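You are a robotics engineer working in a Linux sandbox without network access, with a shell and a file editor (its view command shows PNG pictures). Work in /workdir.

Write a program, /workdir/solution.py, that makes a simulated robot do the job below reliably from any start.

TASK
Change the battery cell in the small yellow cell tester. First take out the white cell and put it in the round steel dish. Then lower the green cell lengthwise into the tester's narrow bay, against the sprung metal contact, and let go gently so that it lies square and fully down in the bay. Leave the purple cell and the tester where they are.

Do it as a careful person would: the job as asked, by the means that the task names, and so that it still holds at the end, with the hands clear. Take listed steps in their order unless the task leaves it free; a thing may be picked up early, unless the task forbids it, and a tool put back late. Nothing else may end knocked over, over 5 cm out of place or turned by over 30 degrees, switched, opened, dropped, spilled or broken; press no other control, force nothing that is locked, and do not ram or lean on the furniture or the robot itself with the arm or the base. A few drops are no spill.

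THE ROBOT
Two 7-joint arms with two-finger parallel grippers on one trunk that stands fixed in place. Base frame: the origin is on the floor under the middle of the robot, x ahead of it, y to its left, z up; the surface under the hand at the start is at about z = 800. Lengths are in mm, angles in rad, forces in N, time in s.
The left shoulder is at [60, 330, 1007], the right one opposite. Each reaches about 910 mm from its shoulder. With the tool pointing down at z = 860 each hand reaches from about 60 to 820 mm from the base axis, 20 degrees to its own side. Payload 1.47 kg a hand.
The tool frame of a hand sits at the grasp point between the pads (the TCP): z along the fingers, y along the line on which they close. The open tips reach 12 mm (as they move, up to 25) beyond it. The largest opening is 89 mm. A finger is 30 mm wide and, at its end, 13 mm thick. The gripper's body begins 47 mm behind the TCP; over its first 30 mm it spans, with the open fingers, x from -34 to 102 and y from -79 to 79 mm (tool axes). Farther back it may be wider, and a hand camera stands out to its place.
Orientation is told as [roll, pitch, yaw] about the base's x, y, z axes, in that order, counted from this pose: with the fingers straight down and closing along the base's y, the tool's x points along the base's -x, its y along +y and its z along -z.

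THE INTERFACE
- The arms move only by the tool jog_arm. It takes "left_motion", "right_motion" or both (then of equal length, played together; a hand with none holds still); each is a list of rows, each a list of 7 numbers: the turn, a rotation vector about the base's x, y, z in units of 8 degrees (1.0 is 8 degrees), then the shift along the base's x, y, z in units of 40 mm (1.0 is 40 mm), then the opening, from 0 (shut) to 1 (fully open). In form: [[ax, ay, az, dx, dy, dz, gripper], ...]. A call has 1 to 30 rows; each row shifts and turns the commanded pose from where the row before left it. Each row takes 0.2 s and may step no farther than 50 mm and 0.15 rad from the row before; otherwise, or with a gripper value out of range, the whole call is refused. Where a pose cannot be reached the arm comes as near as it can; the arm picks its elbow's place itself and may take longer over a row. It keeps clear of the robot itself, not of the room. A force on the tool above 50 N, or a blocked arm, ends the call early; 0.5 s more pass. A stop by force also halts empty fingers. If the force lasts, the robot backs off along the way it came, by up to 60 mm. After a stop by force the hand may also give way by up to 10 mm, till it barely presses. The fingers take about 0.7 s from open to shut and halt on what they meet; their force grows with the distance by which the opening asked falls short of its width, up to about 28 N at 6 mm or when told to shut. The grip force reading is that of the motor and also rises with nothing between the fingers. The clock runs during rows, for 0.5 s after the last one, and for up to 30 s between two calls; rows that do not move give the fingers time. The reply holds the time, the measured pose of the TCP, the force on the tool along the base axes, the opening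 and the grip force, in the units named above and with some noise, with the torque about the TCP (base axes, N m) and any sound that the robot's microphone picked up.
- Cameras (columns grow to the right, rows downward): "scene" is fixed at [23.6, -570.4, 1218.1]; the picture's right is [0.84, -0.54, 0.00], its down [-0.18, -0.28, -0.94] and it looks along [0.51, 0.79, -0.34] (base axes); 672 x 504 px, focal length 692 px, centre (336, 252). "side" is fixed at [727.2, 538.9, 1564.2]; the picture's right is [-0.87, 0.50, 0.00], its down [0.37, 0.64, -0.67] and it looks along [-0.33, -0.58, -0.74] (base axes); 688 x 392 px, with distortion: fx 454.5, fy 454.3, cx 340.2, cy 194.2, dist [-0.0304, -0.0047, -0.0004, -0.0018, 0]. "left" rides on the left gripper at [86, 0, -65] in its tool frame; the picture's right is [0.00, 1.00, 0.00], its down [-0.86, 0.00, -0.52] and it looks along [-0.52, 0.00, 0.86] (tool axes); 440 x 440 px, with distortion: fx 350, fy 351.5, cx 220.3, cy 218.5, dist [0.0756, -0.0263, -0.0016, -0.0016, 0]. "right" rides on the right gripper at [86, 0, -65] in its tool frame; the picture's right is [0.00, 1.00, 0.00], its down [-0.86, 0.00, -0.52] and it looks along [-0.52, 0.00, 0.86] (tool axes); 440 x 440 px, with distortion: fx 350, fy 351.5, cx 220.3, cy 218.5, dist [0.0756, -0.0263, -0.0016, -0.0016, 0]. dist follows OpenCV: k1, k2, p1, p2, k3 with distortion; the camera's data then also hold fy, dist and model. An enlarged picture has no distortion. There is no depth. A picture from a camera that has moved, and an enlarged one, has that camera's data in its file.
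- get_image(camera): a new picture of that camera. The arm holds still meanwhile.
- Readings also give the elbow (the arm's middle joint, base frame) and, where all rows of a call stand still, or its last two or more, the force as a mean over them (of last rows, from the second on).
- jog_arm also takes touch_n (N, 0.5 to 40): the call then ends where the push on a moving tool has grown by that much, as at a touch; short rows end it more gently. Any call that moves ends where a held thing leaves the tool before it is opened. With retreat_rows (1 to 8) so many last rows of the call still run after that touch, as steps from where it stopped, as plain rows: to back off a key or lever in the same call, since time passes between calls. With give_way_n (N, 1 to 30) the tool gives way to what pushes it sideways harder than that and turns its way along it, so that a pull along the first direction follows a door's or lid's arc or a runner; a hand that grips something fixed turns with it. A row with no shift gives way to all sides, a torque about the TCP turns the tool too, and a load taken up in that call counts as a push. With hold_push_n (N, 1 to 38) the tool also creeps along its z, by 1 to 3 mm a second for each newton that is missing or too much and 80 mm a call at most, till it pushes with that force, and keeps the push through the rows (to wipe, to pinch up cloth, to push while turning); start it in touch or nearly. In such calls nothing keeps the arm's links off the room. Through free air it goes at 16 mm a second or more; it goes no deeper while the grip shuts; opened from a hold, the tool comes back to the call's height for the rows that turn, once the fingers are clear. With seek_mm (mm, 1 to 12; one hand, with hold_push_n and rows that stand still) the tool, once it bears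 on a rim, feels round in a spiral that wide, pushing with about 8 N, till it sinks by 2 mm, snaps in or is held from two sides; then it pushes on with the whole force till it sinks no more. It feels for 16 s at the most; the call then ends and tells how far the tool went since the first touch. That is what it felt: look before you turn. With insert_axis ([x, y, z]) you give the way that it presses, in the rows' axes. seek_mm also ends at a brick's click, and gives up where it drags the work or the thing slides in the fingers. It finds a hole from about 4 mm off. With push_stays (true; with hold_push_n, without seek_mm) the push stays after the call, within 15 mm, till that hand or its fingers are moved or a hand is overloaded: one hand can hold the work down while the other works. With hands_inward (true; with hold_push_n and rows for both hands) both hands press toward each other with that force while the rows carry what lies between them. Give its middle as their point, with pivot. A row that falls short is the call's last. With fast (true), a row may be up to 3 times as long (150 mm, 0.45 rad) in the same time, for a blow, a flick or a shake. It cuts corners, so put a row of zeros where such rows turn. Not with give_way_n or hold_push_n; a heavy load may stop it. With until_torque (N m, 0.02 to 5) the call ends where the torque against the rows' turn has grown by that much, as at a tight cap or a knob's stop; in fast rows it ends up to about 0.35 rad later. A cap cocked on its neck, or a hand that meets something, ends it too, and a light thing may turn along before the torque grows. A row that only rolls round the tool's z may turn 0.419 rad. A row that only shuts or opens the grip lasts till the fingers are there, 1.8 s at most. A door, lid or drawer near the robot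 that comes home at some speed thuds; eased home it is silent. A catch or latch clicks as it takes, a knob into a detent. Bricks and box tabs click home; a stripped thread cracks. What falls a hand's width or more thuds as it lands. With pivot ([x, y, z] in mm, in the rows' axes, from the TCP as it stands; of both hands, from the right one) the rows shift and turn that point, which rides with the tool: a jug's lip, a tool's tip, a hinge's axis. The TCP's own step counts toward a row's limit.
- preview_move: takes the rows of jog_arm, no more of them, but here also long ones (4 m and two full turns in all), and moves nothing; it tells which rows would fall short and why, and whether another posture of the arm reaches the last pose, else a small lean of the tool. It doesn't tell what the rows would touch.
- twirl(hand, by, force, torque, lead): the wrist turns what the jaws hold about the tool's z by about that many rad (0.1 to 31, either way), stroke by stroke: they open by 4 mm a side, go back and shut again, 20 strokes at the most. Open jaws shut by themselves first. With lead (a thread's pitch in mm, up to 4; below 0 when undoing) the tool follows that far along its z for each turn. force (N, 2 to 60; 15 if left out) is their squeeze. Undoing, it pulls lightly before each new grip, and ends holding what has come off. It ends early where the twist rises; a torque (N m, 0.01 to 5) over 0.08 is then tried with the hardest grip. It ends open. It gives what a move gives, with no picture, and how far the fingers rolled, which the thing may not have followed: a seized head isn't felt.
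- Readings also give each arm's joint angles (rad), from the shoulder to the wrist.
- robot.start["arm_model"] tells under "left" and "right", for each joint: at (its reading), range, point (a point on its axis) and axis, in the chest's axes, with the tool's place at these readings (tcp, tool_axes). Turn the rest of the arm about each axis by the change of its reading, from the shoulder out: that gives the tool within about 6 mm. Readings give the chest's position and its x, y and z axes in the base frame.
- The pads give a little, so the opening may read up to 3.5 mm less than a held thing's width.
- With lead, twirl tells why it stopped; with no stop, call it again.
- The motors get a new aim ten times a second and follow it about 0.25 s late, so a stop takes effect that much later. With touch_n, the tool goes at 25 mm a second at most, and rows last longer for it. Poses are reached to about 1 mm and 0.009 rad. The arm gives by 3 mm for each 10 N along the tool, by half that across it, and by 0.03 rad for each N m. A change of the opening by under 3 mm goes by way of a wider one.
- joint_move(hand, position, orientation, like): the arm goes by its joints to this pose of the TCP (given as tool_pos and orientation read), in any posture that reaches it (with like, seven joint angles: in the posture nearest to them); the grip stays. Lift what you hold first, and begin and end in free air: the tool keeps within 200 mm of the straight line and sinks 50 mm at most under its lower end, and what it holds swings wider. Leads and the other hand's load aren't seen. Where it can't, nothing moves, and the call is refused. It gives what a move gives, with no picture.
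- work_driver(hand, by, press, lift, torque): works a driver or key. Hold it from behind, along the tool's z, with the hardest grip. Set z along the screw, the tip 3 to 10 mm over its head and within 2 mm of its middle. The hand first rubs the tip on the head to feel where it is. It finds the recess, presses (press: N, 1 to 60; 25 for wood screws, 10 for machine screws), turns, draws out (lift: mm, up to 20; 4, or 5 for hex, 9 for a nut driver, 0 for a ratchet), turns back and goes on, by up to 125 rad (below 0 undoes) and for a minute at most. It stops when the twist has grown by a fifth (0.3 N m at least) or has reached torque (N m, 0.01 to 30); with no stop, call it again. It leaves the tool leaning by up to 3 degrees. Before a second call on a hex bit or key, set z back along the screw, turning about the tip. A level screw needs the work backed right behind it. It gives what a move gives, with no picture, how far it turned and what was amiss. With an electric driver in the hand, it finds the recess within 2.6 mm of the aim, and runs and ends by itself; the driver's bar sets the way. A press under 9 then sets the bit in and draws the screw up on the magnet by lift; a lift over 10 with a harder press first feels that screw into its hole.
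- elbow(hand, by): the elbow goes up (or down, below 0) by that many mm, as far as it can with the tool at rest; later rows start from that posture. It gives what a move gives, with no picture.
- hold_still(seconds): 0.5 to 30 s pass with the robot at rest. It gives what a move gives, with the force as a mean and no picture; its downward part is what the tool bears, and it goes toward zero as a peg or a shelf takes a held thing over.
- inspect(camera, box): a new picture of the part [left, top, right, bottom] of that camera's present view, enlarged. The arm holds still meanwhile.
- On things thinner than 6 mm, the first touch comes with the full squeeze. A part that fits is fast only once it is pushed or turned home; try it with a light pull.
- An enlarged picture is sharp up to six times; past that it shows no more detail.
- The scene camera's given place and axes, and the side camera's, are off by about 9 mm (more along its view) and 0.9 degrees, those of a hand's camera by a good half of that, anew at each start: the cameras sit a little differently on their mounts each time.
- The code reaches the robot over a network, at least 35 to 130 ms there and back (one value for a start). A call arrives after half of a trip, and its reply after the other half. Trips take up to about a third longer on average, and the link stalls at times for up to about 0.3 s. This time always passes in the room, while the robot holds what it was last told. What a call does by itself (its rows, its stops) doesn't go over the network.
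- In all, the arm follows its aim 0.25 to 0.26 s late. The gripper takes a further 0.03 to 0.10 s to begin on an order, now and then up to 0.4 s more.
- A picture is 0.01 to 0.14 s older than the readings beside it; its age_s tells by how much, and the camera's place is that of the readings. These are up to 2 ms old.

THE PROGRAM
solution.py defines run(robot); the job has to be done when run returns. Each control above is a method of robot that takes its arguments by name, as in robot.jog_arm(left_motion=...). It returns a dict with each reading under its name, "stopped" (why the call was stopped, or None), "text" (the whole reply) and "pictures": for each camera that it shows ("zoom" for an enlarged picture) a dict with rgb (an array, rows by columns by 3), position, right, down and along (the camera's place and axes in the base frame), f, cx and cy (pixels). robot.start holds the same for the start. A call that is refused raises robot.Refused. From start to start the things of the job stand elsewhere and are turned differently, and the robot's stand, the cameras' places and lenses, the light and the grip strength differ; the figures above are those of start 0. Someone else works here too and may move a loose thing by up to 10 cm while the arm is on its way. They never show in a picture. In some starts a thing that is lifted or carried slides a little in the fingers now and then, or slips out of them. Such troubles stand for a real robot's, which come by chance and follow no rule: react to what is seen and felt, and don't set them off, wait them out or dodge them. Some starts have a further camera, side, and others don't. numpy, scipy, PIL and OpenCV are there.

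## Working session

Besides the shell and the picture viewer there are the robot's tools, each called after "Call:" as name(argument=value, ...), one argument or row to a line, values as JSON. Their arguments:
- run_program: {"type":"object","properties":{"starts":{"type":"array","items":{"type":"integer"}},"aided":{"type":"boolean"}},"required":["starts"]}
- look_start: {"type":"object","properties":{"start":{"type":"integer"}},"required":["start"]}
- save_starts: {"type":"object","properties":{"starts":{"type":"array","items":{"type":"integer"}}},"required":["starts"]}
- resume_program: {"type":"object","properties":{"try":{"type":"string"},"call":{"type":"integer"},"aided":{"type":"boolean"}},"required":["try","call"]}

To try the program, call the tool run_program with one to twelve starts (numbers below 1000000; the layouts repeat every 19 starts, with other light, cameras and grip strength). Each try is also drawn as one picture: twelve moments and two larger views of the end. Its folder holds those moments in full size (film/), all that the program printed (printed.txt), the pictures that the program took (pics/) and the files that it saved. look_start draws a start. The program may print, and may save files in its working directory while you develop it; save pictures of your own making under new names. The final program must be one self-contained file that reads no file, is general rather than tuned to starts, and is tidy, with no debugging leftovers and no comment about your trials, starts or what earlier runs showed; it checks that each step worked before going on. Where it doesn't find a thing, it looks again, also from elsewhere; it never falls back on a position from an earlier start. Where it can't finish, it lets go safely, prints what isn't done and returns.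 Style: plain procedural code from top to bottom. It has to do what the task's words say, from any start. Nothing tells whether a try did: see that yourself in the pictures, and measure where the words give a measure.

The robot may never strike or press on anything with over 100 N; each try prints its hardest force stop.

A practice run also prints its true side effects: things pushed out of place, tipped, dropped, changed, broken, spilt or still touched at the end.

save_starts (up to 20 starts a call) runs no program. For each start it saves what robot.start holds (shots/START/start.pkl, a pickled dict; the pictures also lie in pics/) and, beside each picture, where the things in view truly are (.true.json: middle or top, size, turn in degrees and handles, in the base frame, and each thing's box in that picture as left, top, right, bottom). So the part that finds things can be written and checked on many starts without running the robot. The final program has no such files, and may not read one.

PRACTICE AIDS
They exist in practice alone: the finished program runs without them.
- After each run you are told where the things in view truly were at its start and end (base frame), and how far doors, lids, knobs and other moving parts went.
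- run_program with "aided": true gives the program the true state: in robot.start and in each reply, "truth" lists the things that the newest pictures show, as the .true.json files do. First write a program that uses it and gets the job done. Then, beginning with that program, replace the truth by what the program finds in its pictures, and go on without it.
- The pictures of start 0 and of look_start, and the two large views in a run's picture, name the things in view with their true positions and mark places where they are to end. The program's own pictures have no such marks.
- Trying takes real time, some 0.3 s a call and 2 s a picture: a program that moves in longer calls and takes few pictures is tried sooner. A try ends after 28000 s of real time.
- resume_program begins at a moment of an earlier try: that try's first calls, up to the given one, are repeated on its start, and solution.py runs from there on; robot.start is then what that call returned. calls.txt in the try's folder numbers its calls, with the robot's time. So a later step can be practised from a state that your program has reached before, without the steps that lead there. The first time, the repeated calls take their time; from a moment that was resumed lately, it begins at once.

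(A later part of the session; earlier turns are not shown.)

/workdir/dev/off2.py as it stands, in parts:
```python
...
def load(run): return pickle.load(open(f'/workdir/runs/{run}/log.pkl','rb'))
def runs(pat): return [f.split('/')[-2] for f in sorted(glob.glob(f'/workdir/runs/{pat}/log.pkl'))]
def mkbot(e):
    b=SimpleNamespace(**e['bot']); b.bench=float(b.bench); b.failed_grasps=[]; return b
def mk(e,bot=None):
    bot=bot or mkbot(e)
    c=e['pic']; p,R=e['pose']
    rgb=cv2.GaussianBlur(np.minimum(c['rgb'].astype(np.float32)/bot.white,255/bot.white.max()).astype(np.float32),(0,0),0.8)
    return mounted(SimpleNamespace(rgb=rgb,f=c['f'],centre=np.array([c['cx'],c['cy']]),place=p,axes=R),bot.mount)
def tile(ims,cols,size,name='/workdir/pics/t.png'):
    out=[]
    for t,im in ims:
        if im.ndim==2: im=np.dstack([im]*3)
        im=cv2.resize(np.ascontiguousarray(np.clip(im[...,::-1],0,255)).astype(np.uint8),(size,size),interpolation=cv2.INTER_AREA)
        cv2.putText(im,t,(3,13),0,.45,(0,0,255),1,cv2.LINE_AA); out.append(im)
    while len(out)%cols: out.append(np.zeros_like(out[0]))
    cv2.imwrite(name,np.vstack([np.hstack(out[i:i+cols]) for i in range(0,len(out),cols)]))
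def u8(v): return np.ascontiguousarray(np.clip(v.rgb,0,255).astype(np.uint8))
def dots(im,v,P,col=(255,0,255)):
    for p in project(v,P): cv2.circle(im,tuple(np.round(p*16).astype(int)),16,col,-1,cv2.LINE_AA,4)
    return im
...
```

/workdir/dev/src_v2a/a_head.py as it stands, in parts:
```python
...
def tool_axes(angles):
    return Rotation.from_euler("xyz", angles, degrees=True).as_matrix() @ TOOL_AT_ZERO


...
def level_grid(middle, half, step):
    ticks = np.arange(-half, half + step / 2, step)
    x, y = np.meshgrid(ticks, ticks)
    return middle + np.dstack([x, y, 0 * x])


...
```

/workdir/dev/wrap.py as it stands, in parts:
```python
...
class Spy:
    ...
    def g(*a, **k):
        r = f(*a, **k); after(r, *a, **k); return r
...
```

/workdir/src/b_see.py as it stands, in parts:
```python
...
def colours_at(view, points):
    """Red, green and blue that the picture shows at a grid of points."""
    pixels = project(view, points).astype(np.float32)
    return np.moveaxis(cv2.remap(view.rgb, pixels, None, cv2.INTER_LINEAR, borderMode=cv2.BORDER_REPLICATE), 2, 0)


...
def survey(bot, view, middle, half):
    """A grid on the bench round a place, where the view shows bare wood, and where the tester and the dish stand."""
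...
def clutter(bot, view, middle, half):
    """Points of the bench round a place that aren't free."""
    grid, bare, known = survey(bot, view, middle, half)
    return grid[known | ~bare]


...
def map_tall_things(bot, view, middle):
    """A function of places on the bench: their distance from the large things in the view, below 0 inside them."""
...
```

Call:
run_program(
  starts=[0,1,9],
  aided=true,
)

```text
start 0: the program ran to its end; ended at 795 s after 356 calls; force stops 0; side effects: none; picture: runs/026_start0/film.png
truly, at the start (base frame, mm): white battery cell middle [689.0, 171.0, 823.0], turned -90.0 degrees; dish top [360.0, -51.0, 814.0], turned 128.0 degrees; green battery cell middle [570.0, 121.0, 807.0], turned -24.0 degrees; tester bay top [669.0, 171.0, 816.0], turned -90.0 degrees; kitchen scale tare button middle [514.0, 385.0, 819.0], slid to -0.0 (shut 0.0, open 2.0); steel parts dish middle [360.0, -51.0, 821.0], turned 128.0 degrees; grey resin ball cup middle [620.0, 270.0, 806.0], turned -90.0 degrees; kitchen scale middle [600.0, 440.0, 809.0], turned -90.0 degrees; sprung contact middle [669.0, 195.0, 824.0], slid to -0.0 (shut 0.0, open 5.0); cell tester key middle [638.0, 142.0, 818.0], slid to -0.0 (shut 0.0, open 2.0); cell tester middle [660.0, 170.0, 814.0], turned -90.0 degrees; white resin ball cup middle [700.0, 280.0, 806.0], turned -90.0 degrees; lab beaker middle [710.0, -95.0, 847.0], turned -90.0 degrees; purple battery cell middle [659.0, 50.0, 807.0], turned -90.0 degrees; curing time dial middle [772.0, 315.0, 826.0], turned to 0.0 degrees (shut 0.0, open 180.0)
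truly, at the end (base frame, mm): white battery cell middle [359.0, -45.0, 821.0], turned 180.0 degrees; dish top [360.0, -51.0, 814.0], turned 128.0 degrees; green battery cell middle [570.0, 121.0, 807.0], turned -24.0 degrees; tester bay top [669.0, 171.0, 816.0], turned -90.0 degrees; steel parts dish middle [360.0, -51.0, 821.0], turned 128.0 degrees; cell tester key middle [638.0, 142.0, 818.0], slid to -0.0 (shut 0.0, open 2.0); purple battery cell middle [659.0, 50.0, 807.0], turned -90.0 degrees; cell tester middle [660.0, 170.0, 814.0], turned -90.0 degrees; sprung contact middle [669.0, 195.0, 824.0], slid to -0.0 (shut 0.0, open 5.0); lab beaker middle [710.0, -95.0, 847.0], turned -90.0 degrees; grey resin ball cup middle [620.0, 270.0, 806.0], turned -90.0 degrees; ultrasonic bath start key middle [818.0, 40.0, 867.0], slid to -0.0 (shut 0.0, open 2.0); white resin ball cup middle [700.0, 280.0, 806.0], turned -90.0 degrees; kitchen scale tare button middle [514.0, 385.0, 819.0], slid to -0.0 (shut 0.0, open 2.0)
truly, parts that move: kitchen scale tare button slides from 0 (shut) to 2 (open) mm: -0 at the start, -0 to -0 on the way, -0 at the end; sprung contact slides from 0 (shut) to 5 (open) mm: -0 at the start, -0 to -0 on the way, -0 at the end; cell tester key slides from 0 (shut) to 2 (open) mm: -0 at the start, -0 to -0 on the way, -0 at the end; curing time dial turns from 0 (shut) to 180 (open) degrees: 0 at the start, 0 to 0 on the way, 0 at the end; ultrasonic bath start key slides from 0 (shut) to 2 (open) mm: -0 at the start, -0 to -0 on the way, -0 at the end; curing box start key slides from 0 (shut) to 2 (open) mm: -0 at the start, -0 to -0 on the way, -0 at the end; curing box lid turns from 0 (shut) to 100 (open) degrees: -0 at the start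, -0 to -0 on the way, -0 at the end; ultrasonic bath lid turns from 0 (shut) to 105 (open) degrees: 105 at the start, 105 to 105 on the way, 105 at the end
57.7
204 grasp (270, -6, 60, 20.0) [803.9 179.6 823.2   0.  -22.9 344.4]
204    room 4 -3.9
234 stop grasp_cell/grasp_cell/trim short [0.5 1.5 6.5] w 59.9 UNREACHED
238 stop grasp_cell/grasp_cell/draw_clear short [ 53.7 -16.8   2. ] w 49.9 
242 drawn True [-12.4   1.9]
242 grip None 58.9
267 grasp (270, -11, 60, 20.0) [798.8 179.4 821.2   0.  -22.9 344.1]
267    room 7 -4.8
291 stop grasp_cell/grasp_cell/lower short [-0.9 -0.   3.6] w 59.9 
294 stop grasp_cell/grasp_cell/draw_clear short [ 51.9 -14.6   0. ] w 48.3 
298 drawn True [-20.2   5.7]
298 grip None 57.8
322 grasp (270, -11, 60, 20.0) [796.6 179.2 821.2   0.  -22.9 344.1]
322    room 9 -4.8
346 stop grasp_cell/grasp_cell/lower short [-1.6  0.2  3.5] w 59.4 
350 stop grasp_cell/grasp_cell/draw_clear short [ 34.7 -10.7   0.4] w 48.2 
353 drawn True [-36.   10.7]
353 grip None 57.6
378 grasp (270, 0, 60, 20.0) [789.7 180.  826.    0.  -18.9 343.9]
378    room 9 3.0
405 grip ('[ 0.7 -0.  19.9]', False) 50.1
434 DROP 2 -> [150.0, 9.0, 807.0] yaw -86.0 bath [818.0, 40.0, 867.0]
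444 grasp (90, 11, 60, 20.0) [794.5 178.5 824.    0.   13.5 183.4]
444    room 3 -1.2
464 stop grasp_cell/grasp_cell/draw_clear short [53.   2.8  0.1] w 49.9 
468 drawn True [-18.   -0.5]
468 grip None 58.5
485 grasp (90, 11, 60, 20.0) [793.5 178.3 824.    0.   13.5 183.7]
485    room 4 0.1
506 stop grasp_cell/grasp_cell/draw_clear short [49.5  3.1 -0.3] w 49.8 
509 drawn True [-19.9  -1.9]
509 grip None 58.9
526 grasp (90, 11, 60, 20.0) [788.  178.4 825.4   0.    7.7 183.8]
526    room 3 3.0
545 grip ('[10.9 -0.  19.9]', False) 50.1
569 DROP 3 -> [97.0, -7.0, 807.0] yaw 89.0 bath [818.0, 40.0, 867.0]
588 grasp (0, 24, 22, 23.0) [757.  186.3 830.1   0.    0.   88.7]
607 stop grasp_cell/grasp_cell/draw_clear short [-0.8 16.1 -0.9] w 14.1 UNREACHED
610 stop grasp_cell/draw_clear/release short [ -1.8   0.4 -15. ] w 22.6 UNREACHED
610 drawn True [ -3.1 -24.7]
610 grip None 22.6
625 grasp (270, 0, 60, 20.0) [755.1 113.4 827.1   0.   -3.8  -1. ]
643 grip ('[-0.9  0.  20.4]', False) 49.8
660 DROP 4 -> [157.0, 0.0, 807.0] yaw 52.0 bath [818.0, 40.0, 867.0]
670 grasp (270, -6, 60, 20.0) [805.1 178.  822.9   0.  -24.2 321.7]
670    room 3 -2.5
694 stop grasp_cell/grasp_cell/lower short [1.2 0.9 1.9] w 59.8 
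703 drawn True [-56.8  45.8]
703 grip None 57.8
735 grasp (270, -6, 60, 20.0) [764.6 211.  827.    0.   -0.9 320.2]
765 grip ('[-5.8  0.  19.9]', False) 50.0
Not done: seat the green cell in the tester's bay (test ends here).
794 end 70

start 1: the program ran to its end; ended at 742 s after 331 calls; force stops 0; side effects: none; picture: runs/026_start1/film.png
truly, at the start (base frame, mm): white battery cell middle [739.0, 221.0, 823.0], turned -90.0 degrees; dish top [507.0, -52.0, 814.0], turned -111.0 degrees; green battery cell middle [627.0, 165.0, 807.0], turned 17.0 degrees; tester bay top [719.0, 221.0, 816.0], turned -90.0 degrees; steel parts dish middle [507.0, -52.0, 821.0], turned -111.0 degrees; kitchen scale tare button middle [564.0, 435.0, 819.0], slid to -0.0 (shut 0.0, open 2.0); lab beaker middle [760.0, -45.0, 847.0], turned -90.0 degrees
truly, at the end (base frame, mm): white battery cell middle [825.0, 252.0, 807.0], turned 52.0 degrees; dish top [507.0, -52.0, 814.0], turned -111.0 degrees; green battery cell middle [627.0, 165.0, 807.0], turned 17.0 degrees; tester bay top [719.0, 221.0, 816.0], turned -90.0 degrees; steel parts dish middle [507.0, -52.0, 821.0], turned -111.0 degrees; purple battery cell middle [709.0, 100.0, 807.0], turned -90.0 degrees; cell tester key middle [687.0, 192.0, 818.0], slid to -0.0 (shut 0.0, open 2.0); lab beaker middle [760.0, -45.0, 847.0], turned -90.0 degrees; cell tester middle [710.0, 220.0, 814.0], turned -90.0 degrees; sprung contact middle [719.0, 245.0, 824.0], slid to -0.0 (shut 0.0, open 5.0); grey resin ball cup middle [670.0, 320.0, 806.0], turned -90.0 degrees; ultrasonic bath start key middle [868.0, 90.0, 867.0], slid to -0.0 (shut 0.0, open 2.0)
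truly, parts that move: kitchen scale tare button slides from 0 (shut) to 2 (open) mm: -0 at the start, -0 to -0 on the way, -0 at the end; cell tester key slides from 0 (shut) to 2 (open) mm: -0 at the start, -0 to -0 on the way, -0 at the end; sprung contact slides from 0 (shut) to 5 (open) mm: -0 at the start, -0 to -0 on the way, -0 at the end; ultrasonic bath start key slides from 0 (shut) to 2 (open) mm: -0 at the start, -0 to -0 on the way, -0 at the end; curing time dial turns from 0 (shut) to 180 (open) degrees: 0 at the start, 0 to 0 on the way, 0 at the end; curing box start key slides from 0 (shut) to 2 (open) mm: -0 at the start, -0 to -0 on the way, -0 at the end; curing box lid turns from 0 (shut) to 100 (open) degrees: -0 at the start, -0 to -0 on the way, -0 at the end; ultrasonic bath lid turns from 0 (shut) to 105 (open) degrees: 105 at the start, 105 to 105 on the way, 105 at the end
197 grasp (270, -11, 60, 20.0) [837.6 194.2 819.9   0.  -27.   -7.3]
197    room 3 -7.2
213 stop grasp_cell/grasp_cell/lower short [ 0.5 -0.   5.5] w 59.8 
213 grip None 59.8
228 grasp (270, -6, 60, 20.0) [841.8 194.  822.2   0.  -27.   -7.3]
228    room -3 -3.8
245 stop grasp_cell/grasp_cell/lower short [-0.5 -0.5  3.1] w 59.9 
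247 stop grasp_cell/grasp_cell/draw_clear short [48.3 -6.6 -0.1] w 48.3 
251 drawn True [-19.2   1.5]
251 grip None 57.8
265 grasp (270, -6, 60, 20.0) [839.8 193.  822.2   0.  -26.9  -6.3]
265    room -2 -3.8
282 stop grasp_cell/grasp_cell/lower short [0.4 1.  2.8] w 59.5 
290 drawn True [-65.8   7.9]
290 grip None 56.6
314 grasp (270, -6, 60, 20.0) [794.3 198.2 826.    0.   -8.   -6.2]
336 grip ('[-5.9 -0.  20.1]', False) 49.9
352 DROP 3 -> [130.0, 16.0, 807.0] yaw -72.0 bath [868.0, 90.0, 867.0]
369 grasp (90, 0, 60, 20.0) [834.5 233.9 826.1   0.   18.1 198.4]
369    room 5 2.5
390 grip ('[ 0.1 -0.  19.6]', False) 50.0
409 DROP 4 -> [115.0, 32.0, 807.0] yaw 52.0 bath [868.0, 90.0, 867.0]
420 grasp (285, -11, 60, 20.0) [811.2 256.9 824.7   0.  -10.5 337. ]
436 stop grasp_cell/travel/glide short [-0.5 -1.  57.3] w 88.8 
437 grip None 88.8
461 grasp (285, -6, 60, 20.0) [815.2 255.4 825.1   0.  -13.4 337. ]
461    room 12 2.9
477 stop grasp_cell/travel/glide short [ 1.5 -0.5 59. ] w 88.8 
478 grip None 88.8
502 grasp (285, 0, 60, 20.0) [818.8 253.7 826.1   0.  -18.2 337. ]
502    room 12 3.0
519 stop grasp_cell/travel/glide short [-0.  -0.5 58.6] w 88.8 
520 grip None 88.8
544 grasp (285, 6, 60, 20.0) [822.7 251.9 827.8   0.  -22.  337. ]
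544    room 11 3.0
560 stop grasp_cell/travel/glide short [ 2.  -1.9 56.7] w 88.8 
562 grip None 88.8
586 grasp (285, 11, 60, 20.0) [826.  250.9 829.9   0.  -25.8 337. ]
586    room 10 3.0
602 stop grasp_cell/travel/glide short [-0.4 -1.2 56.2] w 88.8 
604 grip None 88.8
628 grasp (255, 11, 60, 20.0) [826.6 249.  829.7   0.  -21.8 307. ]
628    room 3 3.0
645 stop grasp_cell/travel/glide short [ 0.1 -0.4 12.5] w 88.8 
646 grip None 88.8
669 grasp (255, 6, 60, 20.0) [823.9 252.2 827.9   0.  -20.4 307. ]
669    room 1 3.0
686 stop grasp_cell/travel/glide short [ 0.1 -2.  10.4] w 88.8 
688 grip None 88.8
710 grasp (180, 12, 22, 23.0) [813.  236.2 824.3   0.   20.8 232. ]
710    room 7 -4.0
730 stop grasp_cell/grasp_cell/lower short [ 0.2 -0.7  3.9] w 22.5 
730 grip None 22.5
Not done: put the white cell in the dish; seat the green cell in the tester's bay (the white cell couldn't be moved).
742 end 76

start 9: the program ran to its end; ended at 228 s after 102 calls; force stops 0; side effects: none; picture: runs/026_start9/film.png
truly, at the start (base frame, mm): white battery cell middle [689.0, 121.0, 823.0], turned -90.0 degrees; dish top [439.0, -63.0, 814.0], turned -162.0 degrees; green battery cell middle [581.0, 37.0, 807.0], turned 152.0 degrees; tester bay top [669.0, 121.0, 816.0], turned -90.0 degrees; kitchen scale tare button middle [514.0, 335.0, 819.0], slid to -0.0 (shut 0.0, open 2.0); kitchen scale middle [600.0, 390.0, 809.0], turned -90.0 degrees; steel parts dish middle [439.0, -63.0, 821.0], turned -162.0 degrees; grey resin ball cup middle [620.0, 220.0, 806.0], turned -90.0 degrees; sprung contact middle [669.0, 145.0, 824.0], slid to -0.0 (shut 0.0, open 5.0); white resin ball cup middle [700.0, 230.0, 806.0], turned -90.0 degrees; cell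 tester key middle [638.0, 92.0, 818.0], slid to -0.0 (shut 0.0, open 2.0); cell tester middle [660.0, 120.0, 814.0], turned -90.0 degrees; curing time dial middle [772.0, 265.0, 826.0], turned to 0.0 degrees (shut 0.0, open 180.0); curing box start key middle [778.0, 320.0, 825.0], slid to -0.0 (shut 0.0, open 2.0); curing box lid middle [863.0, 320.0, 975.0], turned to -0.0 degrees (shut 0.0, open 100.0); gamepad back shell middle [525.0, 637.0, 821.0], turned -90.0 degrees
truly, at the end (base frame, mm): white battery cell middle [968.0, 175.0, 807.0], turned -77.0 degrees; dish top [439.0, -63.0, 814.0], turned -162.0 degrees; green battery cell middle [581.0, 37.0, 807.0], turned 152.0 degrees; tester bay top [668.0, 121.0, 816.0], turned -90.0 degrees; steel parts dish middle [439.0, -63.0, 821.0], turned -162.0 degrees; cell tester key middle [637.0, 92.0, 818.0], slid to -0.0 (shut 0.0, open 2.0); purple battery cell middle [659.0, 0.0, 807.0], turned -90.0 degrees; sprung contact middle [669.0, 145.0, 824.0], slid to -0.0 (shut 0.0, open 5.0); cell tester middle [659.0, 120.0, 814.0], turned -90.0 degrees; grey resin ball cup middle [620.0, 220.0, 806.0], turned -90.0 degrees; lab beaker middle [710.0, -145.0, 847.0], turned -90.0 degrees; kitchen scale tare button middle [514.0, 335.0, 819.0], slid to -0.0 (shut 0.0, open 2.0); white resin ball cup middle [700.0, 230.0, 806.0], turned -90.0 degrees
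truly, parts that move: kitchen scale tare button slides from 0 (shut) to 2 (open) mm: -0 at the start, -0 to -0 on the way, -0 at the end; sprung contact slides from 0 (shut) to 5 (open) mm: -0 at the start, -0 to -0 on the way, -0 at the end; cell tester key slides from 0 (shut) to 2 (open) mm: -0 at the start, -0 to -0 on the way, -0 at the end; curing time dial turns from 0 (shut) to 180 (open) degrees: 0 at the start, 0 to 0 on the way, 0 at the end; curing box start key slides from 0 (shut) to 2 (open) mm: -0 at the start, -0 to -0 on the way, -0 at the end; curing box lid turns from 0 (shut) to 100 (open) degrees: -0 at the start, -0 to -0 on the way, -0 at the end; ultrasonic bath start key slides from 0 (shut) to 2 (open) mm: -0 at the start, -0 to -0 on the way, -0 at the end; ultrasonic bath lid turns from 0 (shut) to 105 (open) degrees: 105 at the start, 105 to 105 on the way, 105 at the end
74 cal [669.1, 94.2, 815.9, -0.1] 10
123 stop move_white_to_dish/grasp_cell/glide short [ 0.5 -0.3 27.4] w 0.2 SLIP
133 DROP 1 -> [133.0, 12.0, 807.0] yaw -139.0 bath [818.0, -10.0, 867.0]
141 grasp (270, -11, 60, 20.0) [783.4 142.8 824.7   0.   -9.9 310.6]
141    room 11 3.0
170 grip ('[-11.    0.   20.5]', False) 50.0
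196 DROP 2 -> [309.0, 55.0, 807.0] yaw -77.0 bath [818.0, -10.0, 867.0]
210 stop examine/travel/glide short [-1.   1.7 32.6] w 88.7 
222 exam 28 white [970.2 175.  806.9] ('match 0.58 level True err', '[ 0.3  0.4 -0.1]', 'slope 0.0')
Not done: put the white cell in the dish; seat the green cell in the tester's bay (the cell lies where the hand can't get at it).
228 end 28
```

```bash
cd /workdir && cat > dev/t18.py <<'E'
exec(open('/workdir/dev/off2.py').read())
ims=[]
for run in sys.argv[1:]:
    L=load(run); last=None
    for i,e in enumerate(L):
        if e['tag']!='examine': continue
        if last is not None and np.linalg.norm(e['target']-last)<8: continue
        last=e['target']
        bot=mkbot(e); v=mk(e,bot); mid=e['target']
        f=map_tall_things(bot,v,mid); cl=clutter(bot,v,mid,180)
        im=u8(v); dots(im,v,cl[::5]); g=level_grid(np.r_[mid[:2],800],180,6).reshape(-1,3); dots(im,v,g[f(g[:,:2])<0],(0,255,255))
        ims.append((f'{run} {i}',im))
print(len(ims)); tile(ims[:16],4,390)
E
python dev/t18.py 026_start1 026_start0; head -22 runs/026_start1/printed.txt; head -12 runs/026_start0/printed.txt
```

```text
15
73 cal [719.3, 194.2, 816.0, 0.1] 10
134 DROP 1 -> [90.0, -1.0, 807.0] yaw -88.0 bath [868.0, 90.0, 867.0]
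148 grasp (270, 0, 60, 20.0) [797.2 220.  826.9   0.   -7.9   1.6]
169 grip ('[ 0.2  0.  19.6]', False) 50.0
185 DROP 2 -> [146.0, -29.0, 807.0] yaw -97.0 bath [868.0, 90.0, 867.0]
197 grasp (270, -11, 60, 20.0) [837.6 194.2 819.9   0.  -27.   -7.3]
197    room 3 -7.2
213 stop grasp_cell/grasp_cell/lower short [ 0.5 -0.   5.5] w 59.8 
213 grip None 59.8
228 grasp (270, -6, 60, 20.0) [841.8 194.  822.2   0.  -27.   -7.3]
228    room -3 -3.8
245 stop grasp_cell/grasp_cell/lower short [-0.5 -0.5  3.1] w 59.9 
247 stop grasp_cell/grasp_cell/draw_clear short [48.3 -6.6 -0.1] w 48.3 
251 drawn True [-19.2   1.5]
251 grip None 57.8
265 grasp (270, -6, 60, 20.0) [839.8 193.  822.2   0.  -26.9  -6.3]
265    room -2 -3.8
282 stop grasp_cell/grasp_cell/lower short [0.4 1.  2.8] w 59.5 
290 drawn True [-65.8   7.9]
290 grip None 56.6
314 grasp (270, -6, 60, 20.0) [794.3 198.2 826.    0.   -8.   -6.2]
336 grip ('[-5.9 -0.  20.1]', False) 49.9
73 cal [669.3, 144.2, 816.0, 0.1] 10
134 DROP 1 -> [156.0, 9.0, 807.0] yaw -106.0 bath [818.0, 40.0, 867.0]
143 grasp (270, -11, 60, 20.0) [799.8 184.2 822.4   0.  -18.9 343.6]
143    room 3 -2.3
170 stop grasp_cell/grasp_cell/trim short [0.1 0.7 6.5] w 60.4 UNREACHED
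175 stop grasp_cell/grasp_cell/set_opening short [ 1.3 -1.7  6.9] w 48.6 UNREACHED
176 stop grasp_cell/grasp_cell/draw_clear short [ 53.2 -16.4  -1.8] w 48.6 
180 drawn True [-15.3   3. ]
180 grip None 57.7
204 grasp (270, -6, 60, 20.0) [803.9 179.6 823.2   0.  -22.9 344.4]
204    room 4 -3.9
234 stop grasp_cell/grasp_cell/trim short [0.5 1.5 6.5] w 59.9 UNREACHED
```

View /workdir/pics/t.png

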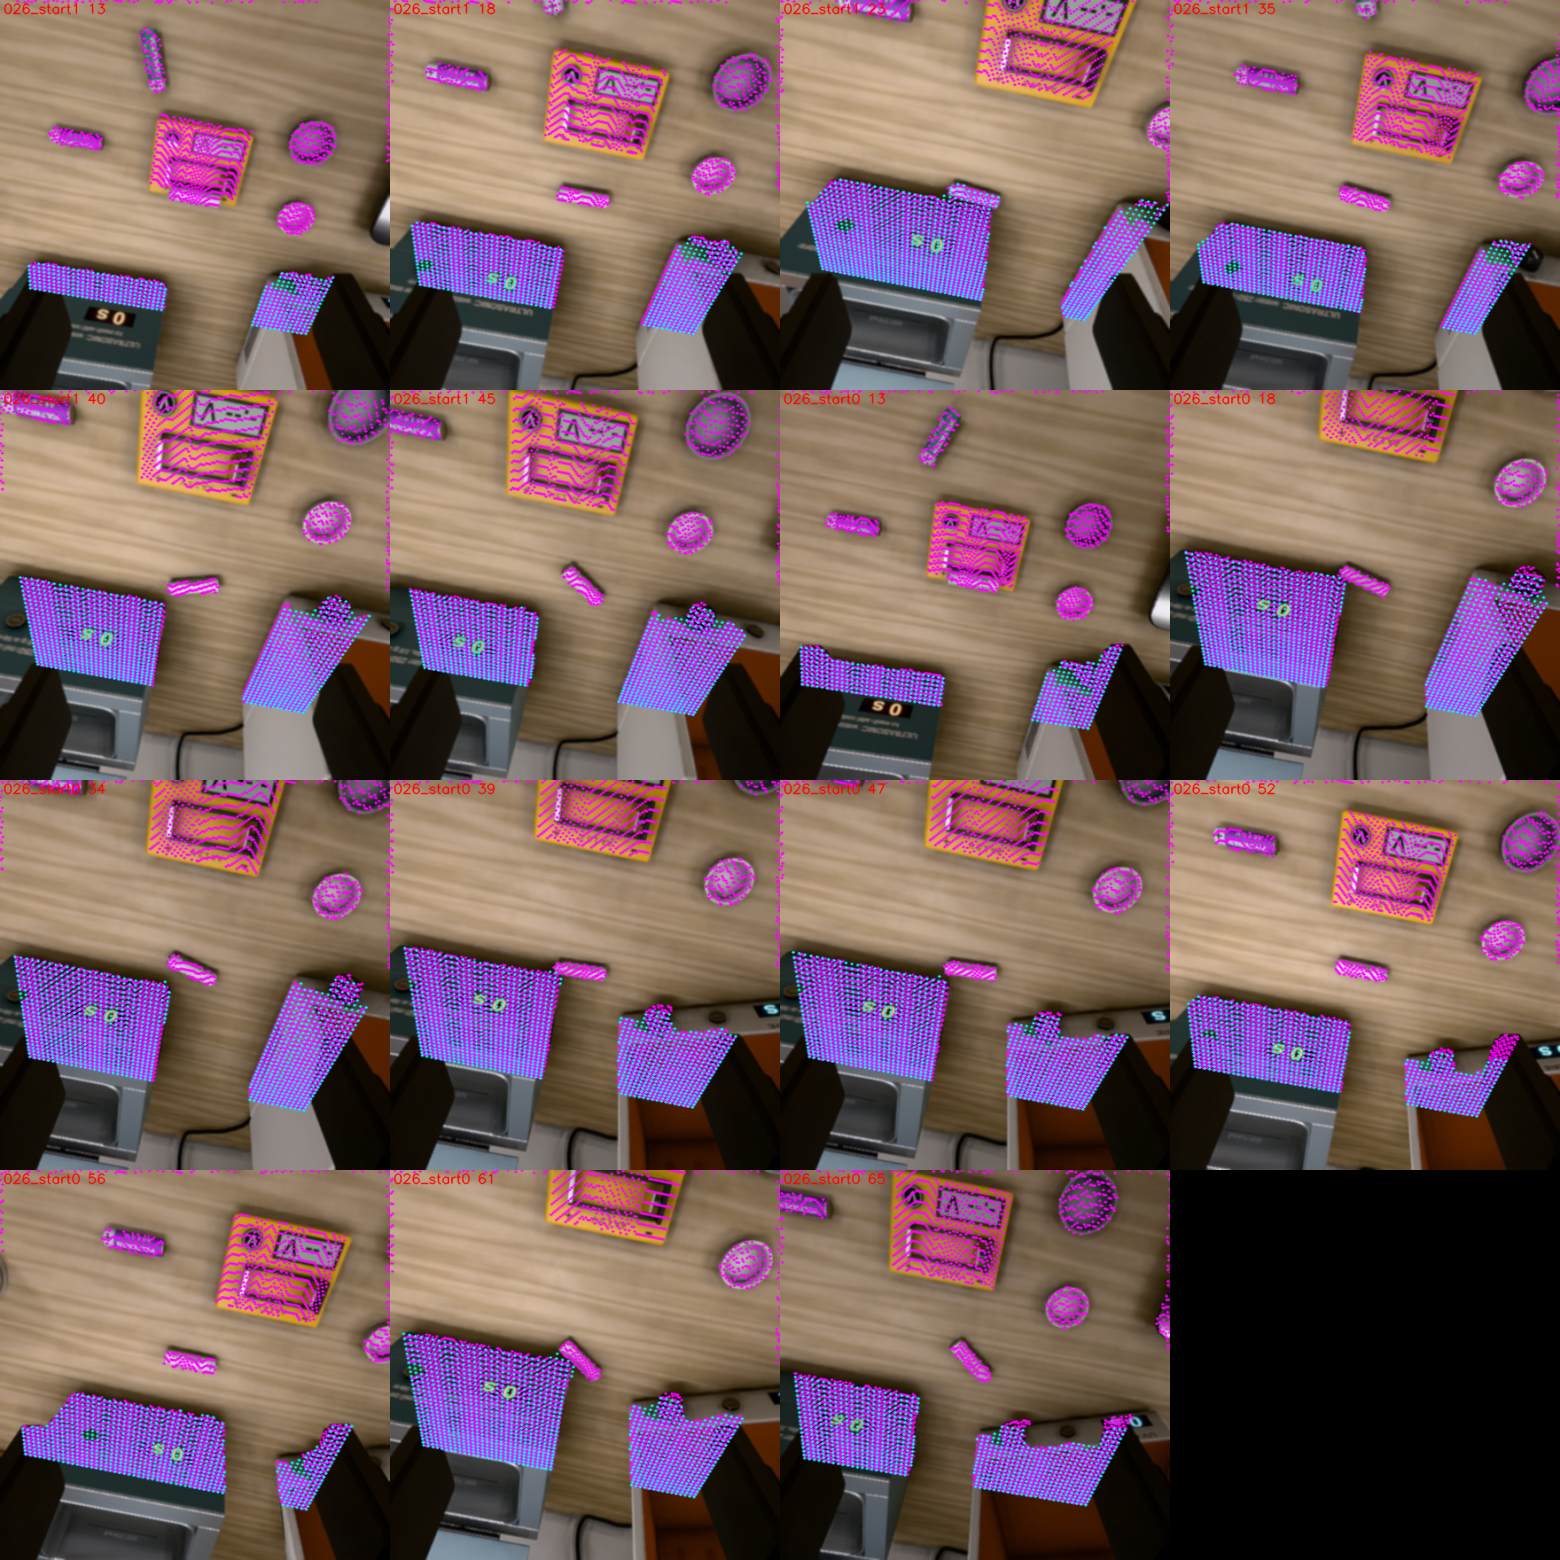

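```bash
cd /workdir && cat > dev/t19.py <<'E'
exec(open('/workdir/dev/off2.py').read())
for run in sys.argv[1:]:
  for run in runs(run):
    L=load(run); last={}
    for i,e in enumerate(L):
        for n,t in e['truth'].items():
            if 'white battery' in n or 'green' in n or 'tester' in n or 'sprung' in n: continue
            c=np.array(t.get('centre',t.get('top',[0,0,0])),float)
            if n in last and np.linalg.norm(c-last[n][0])>2: print(run,n,'between t',last[n][1],'and',e['t'],'view',i,last[n][0],c)
            last[n]=(c,e['t'])
E
python dev/t19.py '02[456]*'; sed -n 1,60p runs/026_start0/printed.txt | grep -n "^4[0-9][0-9]\|^37"; awk '$2>378 && $2<445' runs/026_start0/calls.txt | tr '\n' ';'
```

```text
025_start0 curing time dial between t 333.0 and 387.9 view 46 [772. 315. 826.] [835. 262. 826.]
025_start0 curing box start key between t 331.1 and 387.9 view 46 [778. 370. 825.] [821. 315. 825.]
025_start0 curing box lid between t 333.0 and 387.9 view 46 [863. 370. 975.] [900. 347. 975.]
025_start0 resin curing box between t 331.1 and 392.1 view 48 [865. 370. 885.] [902. 347. 885.]
025_start0 curing box lid between t 415.4 and 420.6 view 55 [900. 347. 975.] [897. 348. 975.]
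025_start0 curing time dial between t 415.4 and 420.6 view 55 [835. 262. 826.] [830. 265. 826.]
025_start0 curing box start key between t 415.4 and 420.6 view 55 [821. 315. 825.] [817. 319. 825.]
025_start0 resin curing box between t 415.4 and 420.6 view 55 [902. 347. 885.] [899. 349. 885.]
025_start0 curing time dial between t 422.6 and 459.1 view 57 [829. 265. 826.] [837. 261. 826.]
025_start0 curing box start key between t 422.6 and 459.1 view 57 [817. 319. 825.] [822. 315. 825.]
025_start0 curing box lid between t 422.6 and 459.1 view 57 [897. 348. 975.] [901. 346. 975.]
025_start0 resin curing box between t 422.6 and 466.8 view 60 [899. 349. 885.] [903. 347. 885.]
026_start0 curing time dial between t 377.7 and 434.2 view 37 [772. 315. 826.] [834. 262. 826.]
026_start0 curing box start key between t 375.8 and 434.2 view 37 [778. 370. 825.] [820. 316. 825.]
026_start0 curing box lid between t 377.7 and 434.2 view 37 [863. 370. 975.] [899. 347. 975.]
026_start0 resin curing box between t 375.8 and 441.9 view 40 [865. 370. 885.] [901. 347. 885.]
026_start9 curing time dial between t 141.4 and 196.2 view 21 [772. 265. 826.] [830. 213. 826.]
026_start9 curing box start key between t 141.4 and 196.2 view 21 [778. 320. 825.] [817. 267. 825.]
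026_start9 curing box lid between t 141.4 and 196.2 view 21 [863. 320. 975.] [896. 297. 975.]
026_start9 resin curing box between t 139.4 and 211.7 view 25 [865. 320. 885.] [898. 297. 885.]
28:378 grasp (270, 0, 60, 20.0) [789.7 180.  826.    0.  -18.9 343.9]
29:378    room 9 3.0
30:405 grip ('[ 0.7 -0.  19.9]', False) 50.1
31:434 DROP 2 -> [150.0, 9.0, 807.0] yaw -86.0 bath [818.0, 40.0, 867.0]
32:444 grasp (90, 11, 60, 20.0) [794.5 178.5 824.    0.   13.5 183.4]
33:444    room 3 -1.2
34:464 stop grasp_cell/grasp_cell/draw_clear short [53.   2.8  0.1] w 49.9 
35:468 drawn True [-18.   -0.5]
36:468 grip None 58.5
37:485 grasp (90, 11, 60, 20.0) [793.5 178.3 824.    0.   13.5 183.7]
38:485    room 4 0.1
176 384.8 s jog_arm;177 390.0 s jog_arm;178 395.7 s jog_arm;179 397.5 s jog_arm;180 400.5 s jog_arm;181 402.2 s jog_arm;182 403.0 s jog_arm;183 403.8 s jog_arm;184 405.4 s jog_arm;185 411.9 s jog_arm;186 418.5 s jog_arm;187 419.5 s jog_arm;188 421.1 s jog_arm;189 422.8 s jog_arm;190 425.4 s hold_still;191 426.6 s jog_arm;192 434.2 s jog_arm;193 434.3 s inspect;194 436.2 s jog_arm;195 436.2 s inspect;196 437.8 s jog_arm;197 437.9 s inspect;198 441.9 s jog_arm;199 442.0 s inspect;200 443.8 s jog_arm;201 443.9 s inspect;
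```

```bash
cd /workdir && cat > dev/t20.py <<'E'
exec(open('/workdir/dev/off2.py').read())
L=load('026_start1'); T={}
for e in L: T.update(e['truth'])
for n in T:
    if 'curing' in n or 'bath' in n or 'beaker' in n: print(n,{k:v for k,v in T[n].items() if k not in('name','box')})
e=L[45]; bot=mkbot(e); v=mk(e,bot); bot.tall_things=f=map_tall_things(bot,v,e['target'])
for x in (820,830,840,860,880): print(x,f([[x,y] for y in range(300,380,10)]).round())
for pose in ([811.2,256.9,824.7+53+57.3,0,-10.5,337],[815.2,255.4,825.1+53+59,0,-13.4,337],[818.8,253.7,826.1+53+58.6,0,-18.2,337],[822.7,251.9,827.8+53+56.7,0,-22,337],[826,250.9,829.9+53+56.2,0,-25.8,337],[826.6,249,829.7+53+12.5,0,-21.8,307],[823.9,252.2,827.9+53+10.4,0,-20.4,307]):
    pose=np.array(pose); R=tool_axes(pose[3:])
    print('box edge in tool axes',[((np.array([x,340,975.])-pose[:3])@R).round() for x in (825,845,865)])
E
python dev/t20.py
```

```text
lab beaker {'centre': [760.0, -45.0, 847.0], 'size': [75.0, 71.0, 95.0], 'yaw': -90.0, 'tilt': 0, 'foot_top_z': [800.0, 895.0]}
ultrasonic bath start key {'centre': [868.0, 90.0, 867.0], 'handles': [[867.0, 90.0, 867.0]], 'moves': 'slides', 'axis': [1.0, 0.0, 0.0], 'now': -0.0, 'shut_open': [0.0, 2.0]}
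curing time dial {'centre': [822.0, 365.0, 826.0], 'handles': [[819.0, 365.0, 826.0]], 'moves': 'turns', 'axis': [1.0, 0.0, 0.0], 'pivot': [830.0, 365.0, 826.0], 'now': 0.0, 'shut_open': [0.0, 180.0]}
ultrasonic bath {'centre': [930.0, 130.0, 860.0], 'size': [165.0, 120.0, 120.0], 'yaw': -90.0, 'tilt': 0, 'foot_top_z': [800.0, 920.0]}
curing box start key {'centre': [828.0, 420.0, 825.0], 'handles': [[827.0, 420.0, 825.0]], 'moves': 'slides', 'axis': [1.0, 0.0, 0.0], 'now': -0.0, 'shut_open': [0.0, 2.0]}
resin curing box {'centre': [915.0, 420.0, 885.0], 'size': [190.0, 170.0, 170.0], 'yaw': -90.0, 'tilt': 0, 'foot_top_z': [800.0, 970.0]}
curing box lid {'centre': [913.0, 420.0, 975.0], 'handles': [[850.0, 420.0, 1007.0]], 'moves': 'turns', 'axis': [0.0, 1.0, 0.0], 'pivot': [1001.0, 420.0, 978.0], 'now': -0.0, 'shut_open': [0.0, 100.0]}
ultrasonic bath lid {'centre': [1003.0, 130.0, 982.0], 'handles': [[1026.0, 130.0, 1021.0]], 'moves': 'turns', 'axis': [0.0, 1.0, 0.0], 'pivot': [988.0, 130.0, 924.0], 'now': 105.0, 'shut_open': [0.0, 105.0]}
820 [43. 37. 32. 30. 28. 19. 12.  9.]
830 [37. 29. 23. 20. 20. 15.  6. -2.]
840 [31. 23. 15. 10. 10. 11.  3. -7.]
860 [ 29.  19.   9.  -2. -10.  -9. -12. -17.]
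880 [ 28.  18.   8.  -3. -13. -23. -31. -34.]
box edge in tool axes [array([ 12.,  82., -43.]), array([ -6.,  90., -40.]), array([-24.,  98., -36.])]
box edge in tool axes [array([ 15.,  82., -42.]), array([ -3.,  90., -38.]), array([-21.,  97., -34.])]
box edge in tool axes [array([ 15.,  82., -44.]), array([ -3.,  90., -38.]), array([-20.,  97., -33.])]
box edge in tool axes [array([ 16.,  82., -47.]), array([ -1.,  90., -40.]), array([-18.,  98., -33.])]
box edge in tool axes [array([ 17.,  82., -48.]), array([ -0.,  89., -40.]), array([-17.,  97., -32.])]
box edge in tool axes [array([  39.,   53., -101.]), array([ 28.,  69., -97.]), array([ 16.,  85., -93.])]
box edge in tool axes [array([  36.,   54., -103.]), array([ 25.,  70., -98.]), array([ 13.,  86., -94.])]
```

```bash
cd /workdir && cat > dev/t21.py <<'E'
exec(open('/workdir/dev/off2.py').read())
ims=[]
for run,i in (('026_start1',45),('026_start0',18),('026_start9',18)):
    L=load(run); e=L[i]; bot=mkbot(e); v=mk(e,bot); T={}
    for k in L[:i+1]: T.update(k['truth'])
    b=np.array(T['curing time dial']['centre'])+[93,55,0]
    foot=np.array([[b[0]-85+s,b[1]-95,800] for s in range(0,170,4)]+[[b[0]-85,b[1]-95+s,800] for s in range(0,190,4)])
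    im=u8(v); dots(im,v,foot,(255,0,0)); ims.append((run,im))
    grid,bare,known=survey(bot,v,e['target'],180)
    r,g,bl=colours_at(v,grid)+1
    f=map_tall_things(bot,v,e['target'])
    m=np.dstack([~bare,f(grid[...,:2])<0,0*bare])*200.
    for p in foot:
        q=((p-grid[0,0])[:2]/1.5).round().astype(int)
        if q.max()<241 and q.min()>=0: m[q[1],q[0]]=255
    ims.append(('mask',m.transpose(1,0,2))); ims.append(('bluer',((bl/r-bot.bench_tint[1])*600+100).T))
tile(ims,3,440)
E
python dev/t21.py
```

```text
(no output)
```

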